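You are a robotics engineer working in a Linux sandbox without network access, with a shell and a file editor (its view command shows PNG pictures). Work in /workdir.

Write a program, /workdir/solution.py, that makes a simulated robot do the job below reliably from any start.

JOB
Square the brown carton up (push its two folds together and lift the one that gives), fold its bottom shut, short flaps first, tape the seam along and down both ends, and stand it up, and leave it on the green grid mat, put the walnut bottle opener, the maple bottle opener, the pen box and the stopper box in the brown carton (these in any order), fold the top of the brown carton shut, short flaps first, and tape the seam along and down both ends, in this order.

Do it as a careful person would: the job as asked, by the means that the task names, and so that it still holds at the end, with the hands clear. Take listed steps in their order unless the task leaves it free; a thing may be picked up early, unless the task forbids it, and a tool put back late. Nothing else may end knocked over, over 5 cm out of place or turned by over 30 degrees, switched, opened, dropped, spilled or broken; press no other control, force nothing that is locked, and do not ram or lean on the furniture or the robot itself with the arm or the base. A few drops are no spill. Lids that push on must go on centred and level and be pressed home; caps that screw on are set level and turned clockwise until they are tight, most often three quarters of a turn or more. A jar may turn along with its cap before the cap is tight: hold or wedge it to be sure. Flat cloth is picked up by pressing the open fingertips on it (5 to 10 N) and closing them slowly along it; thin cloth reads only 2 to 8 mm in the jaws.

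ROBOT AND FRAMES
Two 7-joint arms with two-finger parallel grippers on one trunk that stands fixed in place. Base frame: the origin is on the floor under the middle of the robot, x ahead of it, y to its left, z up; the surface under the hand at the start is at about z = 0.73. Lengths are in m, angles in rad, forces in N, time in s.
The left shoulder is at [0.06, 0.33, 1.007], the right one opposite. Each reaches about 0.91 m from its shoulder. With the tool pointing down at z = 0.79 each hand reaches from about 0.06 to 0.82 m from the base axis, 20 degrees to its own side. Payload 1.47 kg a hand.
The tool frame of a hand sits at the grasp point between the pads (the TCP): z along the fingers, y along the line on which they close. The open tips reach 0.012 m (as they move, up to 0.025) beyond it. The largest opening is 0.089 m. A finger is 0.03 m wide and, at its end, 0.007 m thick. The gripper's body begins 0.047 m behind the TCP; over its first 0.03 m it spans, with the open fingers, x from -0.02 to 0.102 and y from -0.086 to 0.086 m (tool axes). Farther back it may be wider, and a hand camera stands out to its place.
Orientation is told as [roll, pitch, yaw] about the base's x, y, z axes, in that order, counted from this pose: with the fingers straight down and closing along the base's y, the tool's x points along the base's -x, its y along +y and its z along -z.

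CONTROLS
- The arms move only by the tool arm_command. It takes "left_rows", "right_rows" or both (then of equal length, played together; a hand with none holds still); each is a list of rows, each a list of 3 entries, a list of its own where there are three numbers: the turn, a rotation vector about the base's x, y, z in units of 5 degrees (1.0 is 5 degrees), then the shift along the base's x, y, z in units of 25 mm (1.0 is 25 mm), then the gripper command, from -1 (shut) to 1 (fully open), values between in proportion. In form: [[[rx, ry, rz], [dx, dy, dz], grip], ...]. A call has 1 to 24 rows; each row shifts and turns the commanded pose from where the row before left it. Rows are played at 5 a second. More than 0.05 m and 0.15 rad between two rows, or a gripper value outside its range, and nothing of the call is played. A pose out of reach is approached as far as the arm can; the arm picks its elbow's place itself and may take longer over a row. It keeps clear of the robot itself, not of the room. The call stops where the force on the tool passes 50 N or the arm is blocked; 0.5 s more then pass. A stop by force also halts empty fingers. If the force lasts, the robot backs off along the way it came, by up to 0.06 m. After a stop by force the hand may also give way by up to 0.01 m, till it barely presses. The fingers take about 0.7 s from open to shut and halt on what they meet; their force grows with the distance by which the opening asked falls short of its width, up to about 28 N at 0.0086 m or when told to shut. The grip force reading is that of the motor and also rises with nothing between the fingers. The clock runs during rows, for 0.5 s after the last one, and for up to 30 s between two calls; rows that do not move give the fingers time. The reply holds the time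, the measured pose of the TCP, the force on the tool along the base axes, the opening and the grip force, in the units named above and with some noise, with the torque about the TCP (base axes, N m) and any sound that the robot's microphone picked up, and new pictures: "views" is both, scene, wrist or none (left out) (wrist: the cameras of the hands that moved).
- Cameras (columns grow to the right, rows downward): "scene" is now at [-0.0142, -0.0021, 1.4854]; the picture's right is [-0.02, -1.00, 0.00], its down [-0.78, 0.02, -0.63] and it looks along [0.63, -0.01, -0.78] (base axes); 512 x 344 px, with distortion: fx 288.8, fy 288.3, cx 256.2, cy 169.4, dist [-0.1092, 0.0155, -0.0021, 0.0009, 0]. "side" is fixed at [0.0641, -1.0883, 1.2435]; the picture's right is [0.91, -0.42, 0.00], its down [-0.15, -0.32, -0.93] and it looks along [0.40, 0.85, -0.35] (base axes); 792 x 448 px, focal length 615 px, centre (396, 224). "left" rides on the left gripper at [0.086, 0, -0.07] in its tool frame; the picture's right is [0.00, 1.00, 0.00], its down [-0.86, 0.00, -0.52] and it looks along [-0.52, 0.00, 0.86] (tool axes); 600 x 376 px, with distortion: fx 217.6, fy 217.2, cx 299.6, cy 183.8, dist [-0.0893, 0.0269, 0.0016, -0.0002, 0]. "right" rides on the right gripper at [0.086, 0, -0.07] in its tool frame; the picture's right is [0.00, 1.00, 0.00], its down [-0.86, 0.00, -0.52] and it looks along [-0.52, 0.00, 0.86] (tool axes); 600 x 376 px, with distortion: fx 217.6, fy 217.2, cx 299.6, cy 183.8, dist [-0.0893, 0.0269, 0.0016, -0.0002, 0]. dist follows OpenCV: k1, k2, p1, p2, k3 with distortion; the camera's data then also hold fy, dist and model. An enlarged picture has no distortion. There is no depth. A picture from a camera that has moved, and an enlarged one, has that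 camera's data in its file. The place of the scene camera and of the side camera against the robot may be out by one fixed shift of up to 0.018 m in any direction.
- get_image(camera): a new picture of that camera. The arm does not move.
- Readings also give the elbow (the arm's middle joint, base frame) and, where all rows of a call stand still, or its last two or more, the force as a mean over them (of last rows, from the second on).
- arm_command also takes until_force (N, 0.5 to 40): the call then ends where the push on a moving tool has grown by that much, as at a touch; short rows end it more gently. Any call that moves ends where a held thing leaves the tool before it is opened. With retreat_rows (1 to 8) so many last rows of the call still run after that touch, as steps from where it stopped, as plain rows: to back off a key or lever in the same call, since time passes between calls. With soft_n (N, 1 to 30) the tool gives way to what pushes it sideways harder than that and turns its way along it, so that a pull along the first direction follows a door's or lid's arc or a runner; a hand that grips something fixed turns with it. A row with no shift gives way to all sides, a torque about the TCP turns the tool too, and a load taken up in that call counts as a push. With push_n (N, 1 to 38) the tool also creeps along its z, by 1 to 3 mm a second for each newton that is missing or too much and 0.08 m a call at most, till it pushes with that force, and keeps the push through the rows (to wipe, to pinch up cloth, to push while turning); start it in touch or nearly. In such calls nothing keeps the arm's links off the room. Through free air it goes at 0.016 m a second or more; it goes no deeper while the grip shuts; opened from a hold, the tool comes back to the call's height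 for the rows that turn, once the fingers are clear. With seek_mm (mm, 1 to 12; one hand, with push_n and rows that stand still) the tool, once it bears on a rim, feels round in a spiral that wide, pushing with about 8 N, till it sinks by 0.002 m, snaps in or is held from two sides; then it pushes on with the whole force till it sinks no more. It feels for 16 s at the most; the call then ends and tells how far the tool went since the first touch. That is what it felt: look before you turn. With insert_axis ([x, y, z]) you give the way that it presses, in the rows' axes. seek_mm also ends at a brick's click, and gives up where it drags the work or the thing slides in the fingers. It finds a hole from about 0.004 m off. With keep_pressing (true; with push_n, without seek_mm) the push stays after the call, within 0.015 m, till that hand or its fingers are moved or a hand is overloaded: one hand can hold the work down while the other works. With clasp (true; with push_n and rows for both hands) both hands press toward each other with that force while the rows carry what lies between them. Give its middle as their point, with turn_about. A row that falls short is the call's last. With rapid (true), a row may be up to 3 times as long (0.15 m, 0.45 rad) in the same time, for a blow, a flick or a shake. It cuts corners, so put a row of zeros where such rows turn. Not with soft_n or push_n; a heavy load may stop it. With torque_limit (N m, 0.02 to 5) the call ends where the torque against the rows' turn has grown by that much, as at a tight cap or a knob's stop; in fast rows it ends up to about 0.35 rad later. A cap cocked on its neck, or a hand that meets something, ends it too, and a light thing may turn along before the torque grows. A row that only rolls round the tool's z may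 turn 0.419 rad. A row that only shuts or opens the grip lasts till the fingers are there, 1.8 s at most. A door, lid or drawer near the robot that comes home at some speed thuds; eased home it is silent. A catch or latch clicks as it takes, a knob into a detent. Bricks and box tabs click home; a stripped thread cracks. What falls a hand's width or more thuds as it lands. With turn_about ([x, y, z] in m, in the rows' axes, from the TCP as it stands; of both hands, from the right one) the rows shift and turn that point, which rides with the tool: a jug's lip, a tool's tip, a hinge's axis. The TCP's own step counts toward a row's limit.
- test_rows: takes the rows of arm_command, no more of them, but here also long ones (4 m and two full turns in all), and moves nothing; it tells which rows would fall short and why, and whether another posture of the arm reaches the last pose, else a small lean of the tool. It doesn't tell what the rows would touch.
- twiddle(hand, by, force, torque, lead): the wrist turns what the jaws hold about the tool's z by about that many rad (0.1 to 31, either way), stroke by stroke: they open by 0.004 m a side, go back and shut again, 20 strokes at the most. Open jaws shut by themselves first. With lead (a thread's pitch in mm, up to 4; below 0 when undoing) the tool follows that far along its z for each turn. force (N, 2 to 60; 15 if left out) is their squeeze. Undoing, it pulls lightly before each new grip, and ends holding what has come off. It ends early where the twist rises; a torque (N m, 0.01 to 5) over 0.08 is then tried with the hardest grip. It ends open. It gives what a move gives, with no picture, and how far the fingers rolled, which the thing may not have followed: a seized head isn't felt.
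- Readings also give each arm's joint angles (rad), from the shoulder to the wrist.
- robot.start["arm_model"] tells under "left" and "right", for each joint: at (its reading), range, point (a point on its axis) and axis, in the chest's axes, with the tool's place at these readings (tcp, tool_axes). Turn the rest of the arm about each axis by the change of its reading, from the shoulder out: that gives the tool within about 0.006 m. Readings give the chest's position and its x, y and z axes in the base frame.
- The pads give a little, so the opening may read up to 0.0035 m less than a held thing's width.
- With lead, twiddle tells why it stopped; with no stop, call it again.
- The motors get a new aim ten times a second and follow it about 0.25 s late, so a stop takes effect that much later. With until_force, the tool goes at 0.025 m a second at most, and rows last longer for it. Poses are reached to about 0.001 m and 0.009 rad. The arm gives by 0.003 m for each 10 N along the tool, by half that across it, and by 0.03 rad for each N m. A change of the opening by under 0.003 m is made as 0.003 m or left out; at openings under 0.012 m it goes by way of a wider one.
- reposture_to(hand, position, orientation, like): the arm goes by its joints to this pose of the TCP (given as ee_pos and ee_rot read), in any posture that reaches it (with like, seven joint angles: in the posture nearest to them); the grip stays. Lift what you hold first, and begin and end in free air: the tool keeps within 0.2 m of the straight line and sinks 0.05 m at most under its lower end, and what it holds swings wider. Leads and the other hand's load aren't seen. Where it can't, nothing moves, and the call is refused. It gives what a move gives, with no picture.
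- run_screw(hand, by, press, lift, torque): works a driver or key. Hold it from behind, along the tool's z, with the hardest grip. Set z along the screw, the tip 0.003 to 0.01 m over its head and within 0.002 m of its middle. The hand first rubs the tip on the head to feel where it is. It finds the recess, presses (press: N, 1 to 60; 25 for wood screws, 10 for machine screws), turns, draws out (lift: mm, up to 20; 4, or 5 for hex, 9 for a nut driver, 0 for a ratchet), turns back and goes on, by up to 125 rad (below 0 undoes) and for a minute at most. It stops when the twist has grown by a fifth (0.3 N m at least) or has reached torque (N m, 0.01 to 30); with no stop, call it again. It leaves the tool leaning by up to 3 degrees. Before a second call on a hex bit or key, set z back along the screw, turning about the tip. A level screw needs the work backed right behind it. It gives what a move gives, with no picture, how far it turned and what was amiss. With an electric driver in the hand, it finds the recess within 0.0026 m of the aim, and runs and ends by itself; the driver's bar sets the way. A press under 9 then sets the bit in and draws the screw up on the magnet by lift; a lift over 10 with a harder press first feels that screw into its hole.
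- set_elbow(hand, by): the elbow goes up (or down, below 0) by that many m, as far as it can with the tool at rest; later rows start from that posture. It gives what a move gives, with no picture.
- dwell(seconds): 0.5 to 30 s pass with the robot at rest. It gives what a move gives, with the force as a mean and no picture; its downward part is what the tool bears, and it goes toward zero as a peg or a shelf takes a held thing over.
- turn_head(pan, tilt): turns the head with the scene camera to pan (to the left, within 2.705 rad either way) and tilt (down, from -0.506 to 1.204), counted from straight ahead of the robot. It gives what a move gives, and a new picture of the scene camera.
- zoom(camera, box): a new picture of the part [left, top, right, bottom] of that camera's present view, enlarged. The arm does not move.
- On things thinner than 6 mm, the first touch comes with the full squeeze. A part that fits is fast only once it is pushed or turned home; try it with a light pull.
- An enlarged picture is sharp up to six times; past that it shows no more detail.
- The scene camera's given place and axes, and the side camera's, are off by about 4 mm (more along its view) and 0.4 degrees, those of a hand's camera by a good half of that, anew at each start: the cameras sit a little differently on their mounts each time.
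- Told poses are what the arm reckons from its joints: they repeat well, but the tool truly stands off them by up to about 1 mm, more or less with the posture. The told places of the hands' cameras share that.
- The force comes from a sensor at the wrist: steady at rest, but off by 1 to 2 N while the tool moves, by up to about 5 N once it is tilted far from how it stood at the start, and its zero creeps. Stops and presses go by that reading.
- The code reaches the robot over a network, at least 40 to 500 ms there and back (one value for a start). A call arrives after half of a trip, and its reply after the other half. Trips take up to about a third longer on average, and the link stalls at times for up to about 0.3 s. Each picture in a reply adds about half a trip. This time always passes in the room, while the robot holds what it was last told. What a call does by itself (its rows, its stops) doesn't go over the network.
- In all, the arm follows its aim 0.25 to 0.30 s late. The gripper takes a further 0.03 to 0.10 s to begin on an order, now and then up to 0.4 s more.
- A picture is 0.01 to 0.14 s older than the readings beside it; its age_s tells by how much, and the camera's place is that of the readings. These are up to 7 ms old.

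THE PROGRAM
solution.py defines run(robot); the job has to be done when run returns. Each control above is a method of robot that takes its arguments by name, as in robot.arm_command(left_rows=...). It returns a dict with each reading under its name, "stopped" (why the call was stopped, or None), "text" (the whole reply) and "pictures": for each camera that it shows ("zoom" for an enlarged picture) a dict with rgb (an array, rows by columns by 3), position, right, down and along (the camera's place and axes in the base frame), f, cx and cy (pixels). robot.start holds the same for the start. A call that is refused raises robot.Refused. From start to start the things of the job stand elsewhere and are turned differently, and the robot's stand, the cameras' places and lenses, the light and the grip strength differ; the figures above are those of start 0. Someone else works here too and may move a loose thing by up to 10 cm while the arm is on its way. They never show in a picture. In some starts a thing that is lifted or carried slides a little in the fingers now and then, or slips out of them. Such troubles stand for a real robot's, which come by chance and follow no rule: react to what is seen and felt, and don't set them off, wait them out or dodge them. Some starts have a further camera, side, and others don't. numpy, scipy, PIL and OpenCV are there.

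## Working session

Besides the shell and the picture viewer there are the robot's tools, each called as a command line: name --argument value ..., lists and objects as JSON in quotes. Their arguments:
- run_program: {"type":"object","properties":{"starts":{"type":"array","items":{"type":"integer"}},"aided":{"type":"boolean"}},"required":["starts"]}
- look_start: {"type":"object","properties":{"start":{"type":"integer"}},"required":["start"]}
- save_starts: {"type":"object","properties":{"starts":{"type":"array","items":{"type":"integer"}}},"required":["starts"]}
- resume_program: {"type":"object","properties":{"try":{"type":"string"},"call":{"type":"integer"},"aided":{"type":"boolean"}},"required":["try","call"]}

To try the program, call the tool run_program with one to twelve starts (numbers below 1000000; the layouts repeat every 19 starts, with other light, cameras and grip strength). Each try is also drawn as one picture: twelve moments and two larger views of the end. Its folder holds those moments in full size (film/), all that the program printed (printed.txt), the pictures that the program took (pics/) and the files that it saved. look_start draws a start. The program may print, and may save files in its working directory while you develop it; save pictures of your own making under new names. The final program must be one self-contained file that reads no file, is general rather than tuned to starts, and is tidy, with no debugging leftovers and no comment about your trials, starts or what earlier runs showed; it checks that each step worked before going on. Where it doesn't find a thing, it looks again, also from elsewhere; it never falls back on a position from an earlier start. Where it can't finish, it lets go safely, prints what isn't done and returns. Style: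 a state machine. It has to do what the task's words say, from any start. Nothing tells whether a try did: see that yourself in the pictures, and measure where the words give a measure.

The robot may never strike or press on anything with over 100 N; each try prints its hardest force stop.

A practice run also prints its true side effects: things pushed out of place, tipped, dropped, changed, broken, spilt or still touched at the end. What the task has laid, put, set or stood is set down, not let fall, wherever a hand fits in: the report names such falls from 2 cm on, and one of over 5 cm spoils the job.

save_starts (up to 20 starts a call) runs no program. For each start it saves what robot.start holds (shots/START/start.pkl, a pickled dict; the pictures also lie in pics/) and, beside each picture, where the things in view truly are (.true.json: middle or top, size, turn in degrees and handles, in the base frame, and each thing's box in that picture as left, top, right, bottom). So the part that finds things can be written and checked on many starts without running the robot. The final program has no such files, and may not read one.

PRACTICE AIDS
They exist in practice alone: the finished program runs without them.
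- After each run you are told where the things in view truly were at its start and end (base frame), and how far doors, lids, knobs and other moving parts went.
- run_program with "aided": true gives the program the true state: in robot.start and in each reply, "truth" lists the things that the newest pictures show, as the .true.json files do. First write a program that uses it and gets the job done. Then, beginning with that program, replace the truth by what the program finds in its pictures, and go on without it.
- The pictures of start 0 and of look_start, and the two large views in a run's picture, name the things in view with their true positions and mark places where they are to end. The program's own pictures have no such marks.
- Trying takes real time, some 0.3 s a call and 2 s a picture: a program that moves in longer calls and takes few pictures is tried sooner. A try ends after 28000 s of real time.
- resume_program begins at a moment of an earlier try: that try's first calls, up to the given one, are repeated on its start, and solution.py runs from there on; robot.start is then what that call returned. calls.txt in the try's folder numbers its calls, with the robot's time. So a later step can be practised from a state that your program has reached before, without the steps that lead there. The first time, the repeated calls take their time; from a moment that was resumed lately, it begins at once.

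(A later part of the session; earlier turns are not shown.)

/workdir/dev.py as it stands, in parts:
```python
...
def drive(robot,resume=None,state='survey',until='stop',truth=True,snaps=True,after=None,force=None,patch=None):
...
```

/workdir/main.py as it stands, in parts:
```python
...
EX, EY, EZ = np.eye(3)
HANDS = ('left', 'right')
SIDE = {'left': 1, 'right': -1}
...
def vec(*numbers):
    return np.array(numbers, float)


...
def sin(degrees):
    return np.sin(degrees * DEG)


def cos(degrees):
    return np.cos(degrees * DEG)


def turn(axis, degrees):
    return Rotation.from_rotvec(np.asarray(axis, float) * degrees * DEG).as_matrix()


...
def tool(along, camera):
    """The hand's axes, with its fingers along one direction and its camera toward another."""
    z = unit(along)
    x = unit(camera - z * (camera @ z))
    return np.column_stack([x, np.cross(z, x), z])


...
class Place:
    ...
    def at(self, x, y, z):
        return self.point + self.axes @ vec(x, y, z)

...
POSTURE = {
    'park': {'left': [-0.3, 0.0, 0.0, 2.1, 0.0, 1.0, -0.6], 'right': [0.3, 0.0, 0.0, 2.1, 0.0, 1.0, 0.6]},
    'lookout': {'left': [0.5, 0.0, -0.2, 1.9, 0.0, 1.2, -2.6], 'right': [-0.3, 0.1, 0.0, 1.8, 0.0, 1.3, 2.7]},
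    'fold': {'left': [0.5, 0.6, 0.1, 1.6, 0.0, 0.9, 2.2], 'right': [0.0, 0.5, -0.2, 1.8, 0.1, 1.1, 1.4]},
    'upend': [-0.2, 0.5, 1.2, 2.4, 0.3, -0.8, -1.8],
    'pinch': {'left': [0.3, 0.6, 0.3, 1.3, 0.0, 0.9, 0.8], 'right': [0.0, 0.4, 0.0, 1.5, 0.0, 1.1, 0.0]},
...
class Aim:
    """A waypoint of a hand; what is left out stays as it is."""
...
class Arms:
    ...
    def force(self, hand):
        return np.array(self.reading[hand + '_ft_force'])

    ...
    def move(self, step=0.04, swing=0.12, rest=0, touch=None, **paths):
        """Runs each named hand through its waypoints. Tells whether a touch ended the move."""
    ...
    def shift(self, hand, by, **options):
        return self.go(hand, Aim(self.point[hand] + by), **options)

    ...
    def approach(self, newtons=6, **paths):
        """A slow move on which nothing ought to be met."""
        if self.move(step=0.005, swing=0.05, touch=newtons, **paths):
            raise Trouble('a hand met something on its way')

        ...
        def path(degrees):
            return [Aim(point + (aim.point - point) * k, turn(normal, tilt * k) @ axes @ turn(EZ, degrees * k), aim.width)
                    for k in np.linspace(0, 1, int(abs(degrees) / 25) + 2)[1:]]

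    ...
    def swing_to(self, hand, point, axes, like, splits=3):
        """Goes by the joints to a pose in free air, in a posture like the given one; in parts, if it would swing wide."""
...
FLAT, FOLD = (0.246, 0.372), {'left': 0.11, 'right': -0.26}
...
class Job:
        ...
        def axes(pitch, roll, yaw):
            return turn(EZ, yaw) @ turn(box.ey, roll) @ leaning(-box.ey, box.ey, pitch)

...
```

```bash
cd /workdir
cat > exp_sq.py <<'E'
import sys; sys.path.insert(0,'/workdir')
from dev import *
def trial(job,configs):
    self=job; arms,flat=job.arms,job.box; T=job.robot
    for hand in HANDS:
        out = SIDE[hand] * flat.ey
        arms.swing_to(hand, flat.at(0, FOLD[hand], 0.17) + 0.02 * out, tool(-EZ, out), POSTURE['fold'][hand])
    fold = {hand: flat.at(0, FOLD[hand], 0) for hand in HANDS}
    out = {hand: SIDE[hand] * flat.ey for hand in HANDS}
    arms.move(**{hand: [Aim(fold[hand] + 0.021 * out[hand] + 0.08 * EZ, width=0.05)] for hand in HANDS})
    home={hand:(fold[hand] + 0.021 * out[hand] + 0.025 * EZ,arms.axes[hand]) for hand in HANDS}
    for tilt,ll,lr,up in configs:
        arms.approach(**{hand: [Aim(*home[hand])] for hand in HANDS})
        arms.shift('left', -0.003 * out['left'])
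        arms.shift('right', -0.026 * out['right'], step=0.001, touch=4)
        arms.shift('right', -0.005 * out['right'], rest=2)
        contact = vec(-0.015, 0, 0.018); axes=dict(arms.axes)
        A,C=(arms.point[h]+axes[h]@contact for h in HANDS); d=np.linalg.norm(A-C); ax=np.cross(EZ,flat.ey)
        def hold(k,squeeze):
            t=tilt*k; la=turn(ax,ll*k)@axes['left']; ra=turn(ax,lr*k)@axes['right']; c=C+up*k*EZ
            return dict(left=Aim(c+(d-squeeze)*(cos(t)*flat.ey+sin(t)*EZ)-la@contact,la),right=Aim(c-ra@contact,ra))
        def run(keys,**o): aims=[hold(*k) for k in keys]; arms.move(**{h:[a[h] for a in aims] for h in HANDS},**o)
        run([(k,0.002*k) for k in np.linspace(0,1,12)[1:]],rest=2); o=f'cfg {tilt},{ll},{lr},{up}:'
        for s in np.arange(0.002,0.04,0.003):
            run([(1,s)],rest=2); F=np.linalg.norm(arms.force('left')); lw=T.truth['brown carton left wall']['now']; o+=f' {F:.0f}N/{lw:.1f}'
            if lw>6 or F>30: break
        run([(1,0.002)],step=0.003); run([(k,0.002*k) for k in np.linspace(1,0,12)[1:]])
        arms.move(step=0.002,**{hand: [Aim(*home[hand])] for hand in HANDS}); print(o,'->',T.truth['brown carton left wall']['now'],flush=True)
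    arms.move(**{hand: [Aim(home[hand][0]+0.1*EZ)] for hand in HANDS})
def go(robot,pkl,configs):
    drive(robot,resume=pkl,until='square',snaps=False,after=lambda job:trial(job,configs))
E
cat > solution.py <<'E'
import sys; sys.path.insert(0,'/workdir')
from exp_sq import *
def run(robot): go(robot,'/workdir/runs/061_start72/m017_square.pkl',[(17,4,0,0),(17,4,0,0.01),(8,0,0,0),(4,0,0,0),(8,-5,-5,0.01),(8,-8,-8,0.01),(17,4,10,0.01),(25,4,0,0.01),(17,4,0,0)])
E
```

```text
(no output)
```

resume_program --try "061_start72" --call 17 --aided true

```text
start 72: the program ran to its end; ended at 198 s after 95 calls; force stops 0; side effects: none; picture: runs/062_start72/film.png
truly, at the start (base frame, m): brown carton middle [0.588, -0.135, 0.732], turned -90.0 degrees; green grid mat top [0.588, -0.21, 0.73], turned -90.0 degrees; walnut bottle opener middle [0.578, 0.137, 0.741], turned -4.0 degrees; brown carton inside top [0.546, -0.135, 0.808], turned -90.0 degrees; maple bottle opener middle [0.493, 0.168, 0.741], turned -161.0 degrees; pen box middle [0.653, 0.105, 0.743], turned -180.0 degrees; stopper box middle [0.766, 0.155, 0.749], turned -45.0 degrees; brown carton back bottom flap middle [0.502, -0.285, 0.741], turned to 0.0 degrees (shut 90.0, open 0.0); brown carton right bottom flap middle [0.506, -0.32, 0.734], turned to -0.0 degrees (shut 90.0, open 0.0); brown carton back wall middle [0.588, -0.285, 0.741], turned to 178.0 degrees (shut 90.0, open 0.0); brown carton front bottom flap middle [0.502, -0.135, 0.732], turned to 0.0 degrees (shut 90.0, open 0.0); brown carton right wall middle [0.588, -0.32, 0.734], turned to 2.0 degrees (shut 90.0, open 0.0); brown carton left bottom flap middle [0.506, -0.1, 0.738], turned to 0.0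 degrees (shut 90.0, open 0.0); brown carton left wall middle [0.588, -0.1, 0.738], turned to 2.0 degrees (shut 90.0, open 0.0); brown carton back top flap middle [0.674, -0.285, 0.741], turned to 0.0 degrees (shut 90.0, open 0.0); brown carton right top flap middle [0.67, -0.32, 0.734], turned to -0.0 degrees (shut 90.0, open 0.0)
truly, at the end (base frame, m): brown carton middle [0.587, -0.13, 0.732], turned -90.0 degrees; green grid mat top [0.588, -0.21, 0.73], turned -90.0 degrees; walnut bottle opener middle [0.578, 0.137, 0.741], turned -4.0 degrees; brown carton inside top [0.545, -0.131, 0.808], turned -90.0 degrees; maple bottle opener middle [0.493, 0.168, 0.741], turned -161.0 degrees; pen box middle [0.653, 0.105, 0.743], turned -180.0 degrees; stopper box middle [0.766, 0.155, 0.749], turned -45.0 degrees; brown carton left wall middle [0.587, -0.095, 0.745], turned to 7.0 degrees (shut 90.0, open 0.0); red tape gun middle [0.612, -0.523, 0.759], turned 5.0 degrees; brown carton right wall middle [0.588, -0.315, 0.741], turned to 7.0 degrees (shut 90.0, open 0.0); brown carton left top flap middle [0.669, -0.094, 0.745], turned to -0.0 degrees (shut 90.0, open 0.0); brown carton left bottom flap middle [0.505, -0.095, 0.745], turned to 0.0 degrees (shut 90.0, open 0.0); brown carton back wall middle [0.588, -0.279, 0.754], turned to 173.0 degrees (shut 90.0, open 0.0); brown carton right top flap middle [0.67, -0.315, 0.741], turned to 0.5 degrees (shut 90.0, open 0.0); brown carton right bottom flap middle [0.506, -0.316, 0.741], turned to -0.0 degrees (shut 90.0, open 0.0); brown carton back top flap middle [0.674, -0.279, 0.754], turned to 0.1 degrees (shut 90.0, open 0.0)
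truly, parts that move: brown carton back bottom flap turns from 90 (shut) to 0 (open) degrees: 0 at the start, 0 to 0.1 on the way, 0.1 at the end; brown carton right bottom flap turns from 90 (shut) to 0 (open) degrees: -0 at the start, -0 to -0 on the way, -0 at the end; brown carton back wall turns from 90 (shut) to 0 (open) degrees: 178 at the start, 149.2 to 178 on the way, 173 at the end; brown carton front bottom flap turns from 90 (shut) to 0 (open) degrees: 0 at the start, 0 to 0 on the way, 0 at the end; brown carton right wall turns from 90 (shut) to 0 (open) degrees: 2 at the start, 2 to 30.8 on the way, 7 at the end; brown carton left bottom flap turns from 90 (shut) to 0 (open) degrees: 0 at the start, 0 to 0 on the way, 0 at the end; brown carton left wall turns from 90 (shut) to 0 (open) degrees: 2 at the start, 2 to 30.8 on the way, 7 at the end; brown carton back top flap turns from 90 (shut) to 0 (open) degrees: 0 at the start, 0 to 0.1 on the way, 0.1 at the end
cfg 17,4,0,0: 7N/2.0 9N/2.0 11N/2.0 12N/2.0 14N/2.0 16N/2.0 18N/2.0 20N/2.0 22N/2.0 23N/2.0 21N/29.8 -> 3.5
cfg 17,4,0,0.01: 4N/22.8 -> 3.8
cfg 8,0,0,0: 4N/18.5 -> 5.9
cfg 4,0,0,0: 5N/12.7 -> 6.2
cfg 8,-5,-5,0.01: 3N/20.4 -> 6.4
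cfg 8,-8,-8,0.01: 3N/19.6 -> 6.8
cfg 17,4,10,0.01: 4N/27.8 -> 6.4
cfg 25,4,0,0.01: 5N/30.6 -> 6.5
cfg 17,4,0,0: 4N/26.8 -> 7.0
real 137
```

```bash
cd /workdir; wc -l src/*.py; ls tools tmp | head -100
```

```text
  379 src/a_base.py
  107 src/b_things.py
  325 src/c_eyes.py
  751 src/d_job.py
 1562 total
tmp:
a.py
exp_gun2.py
exp_gun_last.py
guns.json
h1.py
h2.py
lay.png
log.txt
m.png
m1.png
m2.png
q.py
q2.py
q3.py
r.py
src_before_054
t.py
t1.py
wrapper.py

tools:
__pycache__
build.py
clear.py
cols.py
dry.py
guns.json
k_cross.py
k_cross2.py
k_cross3.py
k_fam.py
k_fam2.py
k_fam3.py
k_tape.py
kin.py
layouts.py
lg
mont.py
plan.py
pp.py
py
rect.py
rv.py
v0.py
vv.py
warm.py
```

```bash
cd /workdir; cat src/a_base.py
```

```text
"""Squares, tapes, fills and closes a carton with two arms and a tape gun."""
import re
from collections import Counter, namedtuple
from contextlib import suppress
from itertools import product

import cv2
import numpy as np
from scipy import ndimage
from scipy.optimize import least_squares
from scipy.spatial.transform import Rotation

DEG = np.pi / 180
EX, EY, EZ = np.eye(3)
HANDS = ('left', 'right')
SIDE = {'left': 1, 'right': -1}
HAND_DOWN = np.diag([-1.0, 1.0, -1.0])
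WIDEST = 0.089
FINGER_HALF = 0.015
WRIST, REACH = 0.247, 0.705
TABLE = 0.73

# The carton, between the middles of its boards.
HALF_LONG, HALF_WIDE, HALF_HIGH, FLAP, BOARD = 0.1118, 0.077, 0.048, 0.076, 0.0036
TOP, END = HALF_HIGH + BOARD / 2, HALF_LONG + BOARD / 2
ON_FLAPS = TABLE + FLAP + HALF_HIGH
WORK_YAW = 15
MAT = (0.3, 0.45)

# The tape gun in its own frame: x from the handle to the nose, z up as it lies.
GUN_HEIGHT = 0.029
GUN_GRASP = np.array([-0.0605, -0.017, 0.003])
GUN_ROLLER = np.array([0.141, -0.051, 0.0])
ROLLER_RADIUS = 0.012
TAIL = 0.043


class Trouble(Exception):
    """A step did not go as planned."""


# ---------------------------------------------------------------- geometry

def vec(*numbers):
    return np.array(numbers, float)


def unit(v):
    return v / (np.linalg.norm(v, axis=-1, keepdims=True) + 1e-12)


def sin(degrees):
    return np.sin(degrees * DEG)


def cos(degrees):
    return np.cos(degrees * DEG)


def turn(axis, degrees):
    return Rotation.from_rotvec(np.asarray(axis, float) * degrees * DEG).as_matrix()


def turn_vector(rotation):
    return Rotation.from_matrix(rotation).as_rotvec()


def tool(along, camera):
    """The hand's axes, with its fingers along one direction and its camera toward another."""
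    z = unit(along)
    x = unit(camera - z * (camera @ z))
    return np.column_stack([x, np.cross(z, x), z])


def leaning(camera, toward, degrees):
    """A hand that points down, with its wrist leaning toward a level direction."""
    return turn(unit(np.cross(EZ, toward)), degrees) @ tool(-EZ, camera)


def tip_reach(width):
    """How far the fingertips stand beyond the TCP at an opening."""
    return np.interp(width, [0, 0.03, 0.05, 0.07, WIDEST], [0.025, 0.025, 0.023, 0.019, 0.012])


class Place:
    """A level frame: where a thing is and how it is turned."""

    def __init__(self, x, y, z, yaw, shear=90.0):
        self.point, self.yaw, self.shear = vec(x, y, z), yaw, shear
        self.axes = turn(EZ, yaw)
        self.ex, self.ey, _ = self.axes.T

    def at(self, x, y, z):
        return self.point + self.axes @ vec(x, y, z)

    def local(self, points):
        return (points - self.point) @ self.axes


# ---------------------------------------------------------------- motion

# Joint angles about which the arms work.
POSTURE = {
    'park': {'left': [-0.3, 0.0, 0.0, 2.1, 0.0, 1.0, -0.6], 'right': [0.3, 0.0, 0.0, 2.1, 0.0, 1.0, 0.6]},
    'lookout': {'left': [0.5, 0.0, -0.2, 1.9, 0.0, 1.2, -2.6], 'right': [-0.3, 0.1, 0.0, 1.8, 0.0, 1.3, 2.7]},
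    'fold': {'left': [0.5, 0.6, 0.1, 1.6, 0.0, 0.9, 2.2], 'right': [0.0, 0.5, -0.2, 1.8, 0.1, 1.1, 1.4]},
    'upend': [-0.2, 0.5, 1.2, 2.4, 0.3, -0.8, -1.8],
    'pinch': {'left': [0.3, 0.6, 0.3, 1.3, 0.0, 0.9, 0.8], 'right': [0.0, 0.4, 0.0, 1.5, 0.0, 1.1, 0.0]},
    'gun': [-0.3, 0.3, 0.0, 1.8, 0.0, 0.9, 2.5],
    'tape': [-0.2, 0.3, -0.2, 2.15, 0.05, -0.7, 0.8],
    'fill': [-0.3, 0.2, 0.0, 1.8, 0.0, 1.1, 0.0],
    'clasp': {'left': [0.6, 0.3, -0.3, 2.3, 1.9, 1.1, -2.5], 'right': [-0.6, 0.9, 0.4, 1.4, 0.6, 1.5, -2.2]},
}
PARK = {'left': vec(0.36, 0.52, 1.12), 'right': vec(0.36, -0.56, 1.12)}
LOOKOUT = {'left': vec(0.45, 0.05, 1.06), 'right': vec(0.48, -0.52, 1.06)}


class Chain:
    """The kinematics of one arm, used to pick postures that keep clear of the joints' limits."""

    def __init__(self, model, chest, chest_axes):
        self.zero = np.array(model['at'])
        self.low, self.high = np.array(model['range']).T
        self.points = chest + np.array(model['point']) @ chest_axes
        self.axes = np.array(model['axis']) @ chest_axes
        self.tcp = chest + np.array(model['tcp']) @ chest_axes
        self.tool = (np.array(model['tool_axes']) @ chest_axes).T

    def forward(self, joints):
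        turns = Rotation.from_rotvec(self.axes * (joints - self.zero)[:, None]).as_matrix()
        rotation, shift, points, axes = np.eye(3), np.zeros(3), [], []
        for point, axis, turned in zip(self.points, self.axes, turns):
            points.append(rotation @ point + shift)
            axes.append(rotation @ axis)
            shift, rotation = shift + rotation @ (point - turned @ point), rotation @ turned
        tcp = rotation @ self.tcp + shift
        jacobian = np.vstack([np.cross(axes, tcp - points).T, 0.3 * np.array(axes).T])
        return tcp, rotation @ self.tool, jacobian, points

    def room(self, joints):
        return np.minimum(joints - self.low, self.high - joints).min()

    def solve(self, point, axes, seed, ease=True):
        """The joint angles near the seed that reach a pose, eased off their limits; None if there are none."""
        joints = np.clip(seed, self.low, self.high)
        for count in range(0 if ease else 15, 60):
            tcp, rotation, jacobian, _ = self.forward(joints)
            error = np.r_[point - tcp, 0.3 * turn_vector(axes @ rotation.T)]
            if count >= 15 and np.linalg.norm(error) < 3e-4:
                return joints
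            away = 2 * (np.clip(joints, self.low + 0.2, self.high - 0.2) - joints) * (count < 15)
            if ease and count >= 15:
                jacobian = jacobian * (np.abs(joints - np.clip(joints, self.low + 0.03, self.high - 0.03)) == 0)
            inverse = jacobian.T @ np.linalg.inv(jacobian @ jacobian.T + 1e-4 * np.eye(6))
            step = inverse @ (error - jacobian @ away) + away
            joints = np.clip(joints + step * min(1, 0.3 / (np.abs(step).max() + 1e-9)), self.low, self.high)
        return None


class Aim:
    """A waypoint of a hand; what is left out stays as it is."""

    def __init__(self, point=None, axes=None, width=None, rows=1):
        self.point, self.axes, self.width, self.rows = point, axes, width, rows


class Arms:
    """Keeps the commanded poses of the hands and turns waypoints into rows."""

    def __init__(self, robot):
        self.robot = robot
        self.reading = robot.start
        chest = np.array(robot.start['chest position']), np.array(robot.start['chest axes'])
        self.chain = {hand: Chain(robot.start['arm_model'][hand], *chest) for hand in HANDS}
        self.point, self.axes, self.loads = {}, {}, {}
        self.sounds = ''
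        self.opening = {hand: self.width(hand) for hand in HANDS}
        for hand in HANDS:
            self.sync(hand)

    def pose(self, hand):
        turned = Rotation.from_euler('xyz', self.reading[hand + '_ee_rot']).as_matrix()
        return np.array(self.reading[hand + '_ee_pos']), turned @ HAND_DOWN

    def force(self, hand):
        return np.array(self.reading[hand + '_ft_force'])

    def width(self, hand):
        return self.reading[hand + '_gripper_width']

    def joints(self, hand):
        return np.array(self.reading[hand + '_joint angles'])

    def spare_reach(self, hand, aim):
        """How much farther from the shoulder the wrist could be in a pose."""
        return REACH - np.linalg.norm(aim.point - WRIST * aim.axes[:, 2] - self.chain[hand].points[1])

    def balls(self, camera):
        """Balls (x, y, z, radius) that cover those parts of the arms that a camera may see."""
        balls = []
        for hand in HANDS:
            point, axes = self.pose(hand)
            half, tip = self.width(hand) / 2, tip_reach(self.width(hand))
            parts = [(x, side * (half + y), z, radius) for side in (1, -1) for x in (-0.009, 0.009) for y, z, radius in
                     ((0.003, tip - 0.005, 0.01), (0.004, tip - 0.017, 0.011), (0.008, tip - 0.032, 0.015),
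                      (0.018, -0.035, 0.02), (0.02, -0.055, 0.025))]
            if camera != hand:
                parts += [(0, 0, z, 0.06) for z in (-0.095, -0.13, -0.17, -0.21)] + [(0.085, 0, -0.09, 0.04)]
                joints = self.chain[hand].forward(self.joints(hand))[3]
                balls += [(*centre, 0.075) for first, last in zip(joints, joints[1:]) for centre in np.linspace(first, last, 7)]
            balls += [(*(point + axes @ part[:3]), part[3]) for part in parts]
        return np.array(balls)

    def heard(self, sound):
        """Whether a sound was picked up since this was last asked."""
        sounds, self.sounds = self.sounds, ''
        return sound in sounds

    def sync(self, hand):
        self.point[hand], self.axes[hand] = self.pose(hand)

    def _rows(self, paths, step, swing):
        """Cuts the paths into rows; each row comes with the state that it ends in."""
        state = {hand: (self.point[hand], self.axes[hand], self.opening[hand]) for hand in paths}
        rows = {hand: [] for hand in paths}
        for index in range(max(map(len, paths.values()))):
            legs, count = {}, 1
            for hand, path in paths.items():
                aim = path[index] if index < len(path) else Aim()
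                point, axes, width = state[hand]
                shift = np.zeros(3) if aim.point is None else aim.point - point
                twist = np.zeros(3) if aim.axes is None else turn_vector(aim.axes @ axes.T)
                legs[hand] = shift, twist, width if aim.width is None else aim.width
                length = max(np.linalg.norm(shift) / step, np.linalg.norm(twist) / swing)
                count = max(count, aim.rows, int(np.ceil(length - 1e-6)))
            for hand, (shift, twist, width) in legs.items():
                grip = float(np.clip(2 * width / WIDEST - 1, -1, 1))
                row = [(twist / count / (5 * DEG)).tolist(), (shift / count / 0.025).tolist(), grip]
                for _ in range(count):
                    point, axes, _ = state[hand]
                    state[hand] = point + shift / count, turn(twist, 1 / count / DEG) @ axes, width
                    rows[hand].append((row, state[hand]))
        return rows

    def move(self, step=0.04, swing=0.12, rest=0, touch=None, **paths):
        """Runs each named hand through its waypoints. Tells whether a touch ended the move."""
        paths = {hand: list(path) for hand, path in paths.items()}
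        if rest:
            longest = max(map(len, paths.values()))
            for path in paths.values():
                path += [Aim()] * (longest - len(path)) + [Aim(rows=rest)]
        rows = self._rows(paths, step, swing)
        options = {} if touch is None else {'until_force': touch}
        for first in range(0, max(map(len, rows.values())), 24):
            part = {hand: rows[hand][first:first + 24] for hand in rows}
            self.reading = self.robot.arm_command(**{hand + '_rows': [row for row, _ in part[hand]] for hand in part}, **options)
            self.sounds += ' '.join(re.findall('^heard.*', self.reading['text'], re.MULTILINE))
            for hand in part:
                self.point[hand], self.axes[hand], self.opening[hand] = part[hand][-1][1]
            why = self.reading['stopped']
            if why:
                for hand in HANDS:
                    self.sync(hand)
            self.check_loads()
            if why:
                if 'left the tool' in why:
                    reached = first + int(re.search(r'\d+', why).group()) - 1
                    return self.move(step, swing, 0, touch,
                                     **{hand: [Aim(*state) for _, state in rows[hand][reached:]] for hand in rows})
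                if touch is None:
                    raise Trouble(why)
                return True
            for hand in part:
                self._check_arrival(hand)
        return False

    def check_loads(self):
        for hand, (name, width) in list(self.loads.items()):
            if self.width(hand) < width / 2:
                del self.loads[hand]
                raise Trouble(f'the {name} slipped out of the {hand} hand')

    def _check_arrival(self, hand):
        slack = 0.005 + 0.0008 * np.linalg.norm(self.force(hand))
        miss = np.linalg.norm(self.pose(hand)[0] - self.point[hand])
        if miss > slack:
            self.sync(hand)
            if miss > 0.03:
                raise Trouble(f'the {hand} hand fell short by {miss:.3f} m')

    def go(self, hand, *path, **options):
        return self.move(**{hand: path}, **options)

    def shift(self, hand, by, **options):
        return self.go(hand, Aim(self.point[hand] + by), **options)

    def grasp(self, hand, name, least, most):
        """Shuts the fingers on a thing of a known width, which from then on is watched for slipping out."""
        self.go(hand, Aim(width=0, rows=5))
        if not least < self.width(hand) < most:
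            raise Trouble(f'the {hand} hand did not get hold of the {name}')
        self.loads[hand] = name, self.width(hand)

    def release(self, hand, width):
        self.loads.pop(hand, None)
        self.go(hand, Aim(width=width, rows=4))

    def approach(self, newtons=6, **paths):
        """A slow move on which nothing ought to be met."""
        if self.move(step=0.005, swing=0.05, touch=newtons, **paths):
            raise Trouble('a hand met something on its way')

    def wind(self, hand, aim, **options):
        """Goes straight to a pose in free air, rolling the wrist the way round that keeps it off its limit."""
        point, axes, chain = self.point[hand], self.axes[hand], self.chain[hand]
        normal = np.cross(axes[:, 2], aim.axes[:, 2])
        tilt = np.arctan2(np.linalg.norm(normal), axes[:, 2] @ aim.axes[:, 2]) / DEG
        normal = unit(normal)
        roll = turn_vector((turn(normal, tilt) @ axes).T @ aim.axes)[2] / DEG

        def path(degrees):
            return [Aim(point + (aim.point - point) * k, turn(normal, tilt * k) @ axes @ turn(EZ, degrees * k), aim.width)
                    for k in np.linspace(0, 1, int(abs(degrees) / 25) + 2)[1:]]

        def room(waypoints):
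            joints = self.joints(hand)
            for waypoint in waypoints:
                joints = chain.solve(waypoint.point, waypoint.axes, joints, ease=False)
                if joints is None:
                    return -1.0
            return chain.high[6] - abs(joints[6])

        short, long = path(roll), path(roll - np.copysign(360, roll))
        self.go(hand, *(short if room(short) >= min(0.3, room(long)) else long), **options)

    def swing_to(self, hand, point, axes, like, splits=3):
        """Goes by the joints to a pose in free air, in a posture like the given one; in parts, if it would swing wide."""
        chain, start = self.chain[hand], self.joints(hand)
        solved = chain.solve(point, axes, np.array(like))
        goal = np.array(like) if solved is None else solved
        way = np.array([chain.forward(joints)[0] for joints in np.linspace(start, goal, 9)])
        sag = way[[0, -1], 2].min() - way[:, 2].min()
        bow = np.linalg.norm(way - np.linspace(way[0], way[-1], 9), axis=1).max()
        if not splits or solved is None or (sag < 0.025 and bow < 0.2):
            angles = Rotation.from_matrix(axes @ HAND_DOWN).as_euler('xyz')
            try:
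                self.reading = self.robot.reposture_to(
                    hand=hand, position=point.tolist(), orientation=angles.tolist(), like=goal.tolist())
            except self.robot.Refused:
                if not splits:
                    raise
            else:
                self.sync(hand)
                self.check_loads()
                if self.reading['stopped']:
                    raise Trouble(f"a change of posture was stopped: {self.reading['stopped']}")
                return
        between = (start + goal) / 2
        between += np.linalg.pinv(chain.forward(between)[2][:3]) @ ((sag + 0.03) * EZ)
        self.swing_to(hand, *chain.forward(between)[:2], between, splits - 1)
        self.swing_to(hand, point, axes, goal, splits - 1)

    def park(self, *hands):
        for hand in hands:
            self.swing_to(hand, PARK[hand], tool(-EZ, EX), POSTURE['park'][hand])

    def press(self, hand, way, newtons, free, stiffness, most):
        """Creeps along a direction till the push over the free reading is as asked. Returns the way gone."""
        gone = 0.0
        for _ in range(14):
            lack = newtons + (self.force(hand) - free) @ way
            if -0.4 * newtons < lack < 0.2 * newtons:
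                return gone
            step = np.clip(lack / stiffness, -0.004, 0.004)
            gone += step
            if gone > most:
                break
            self.shift(hand, step * way, rest=2)
        raise Trouble(f'the {hand} hand found nothing to press on')
```

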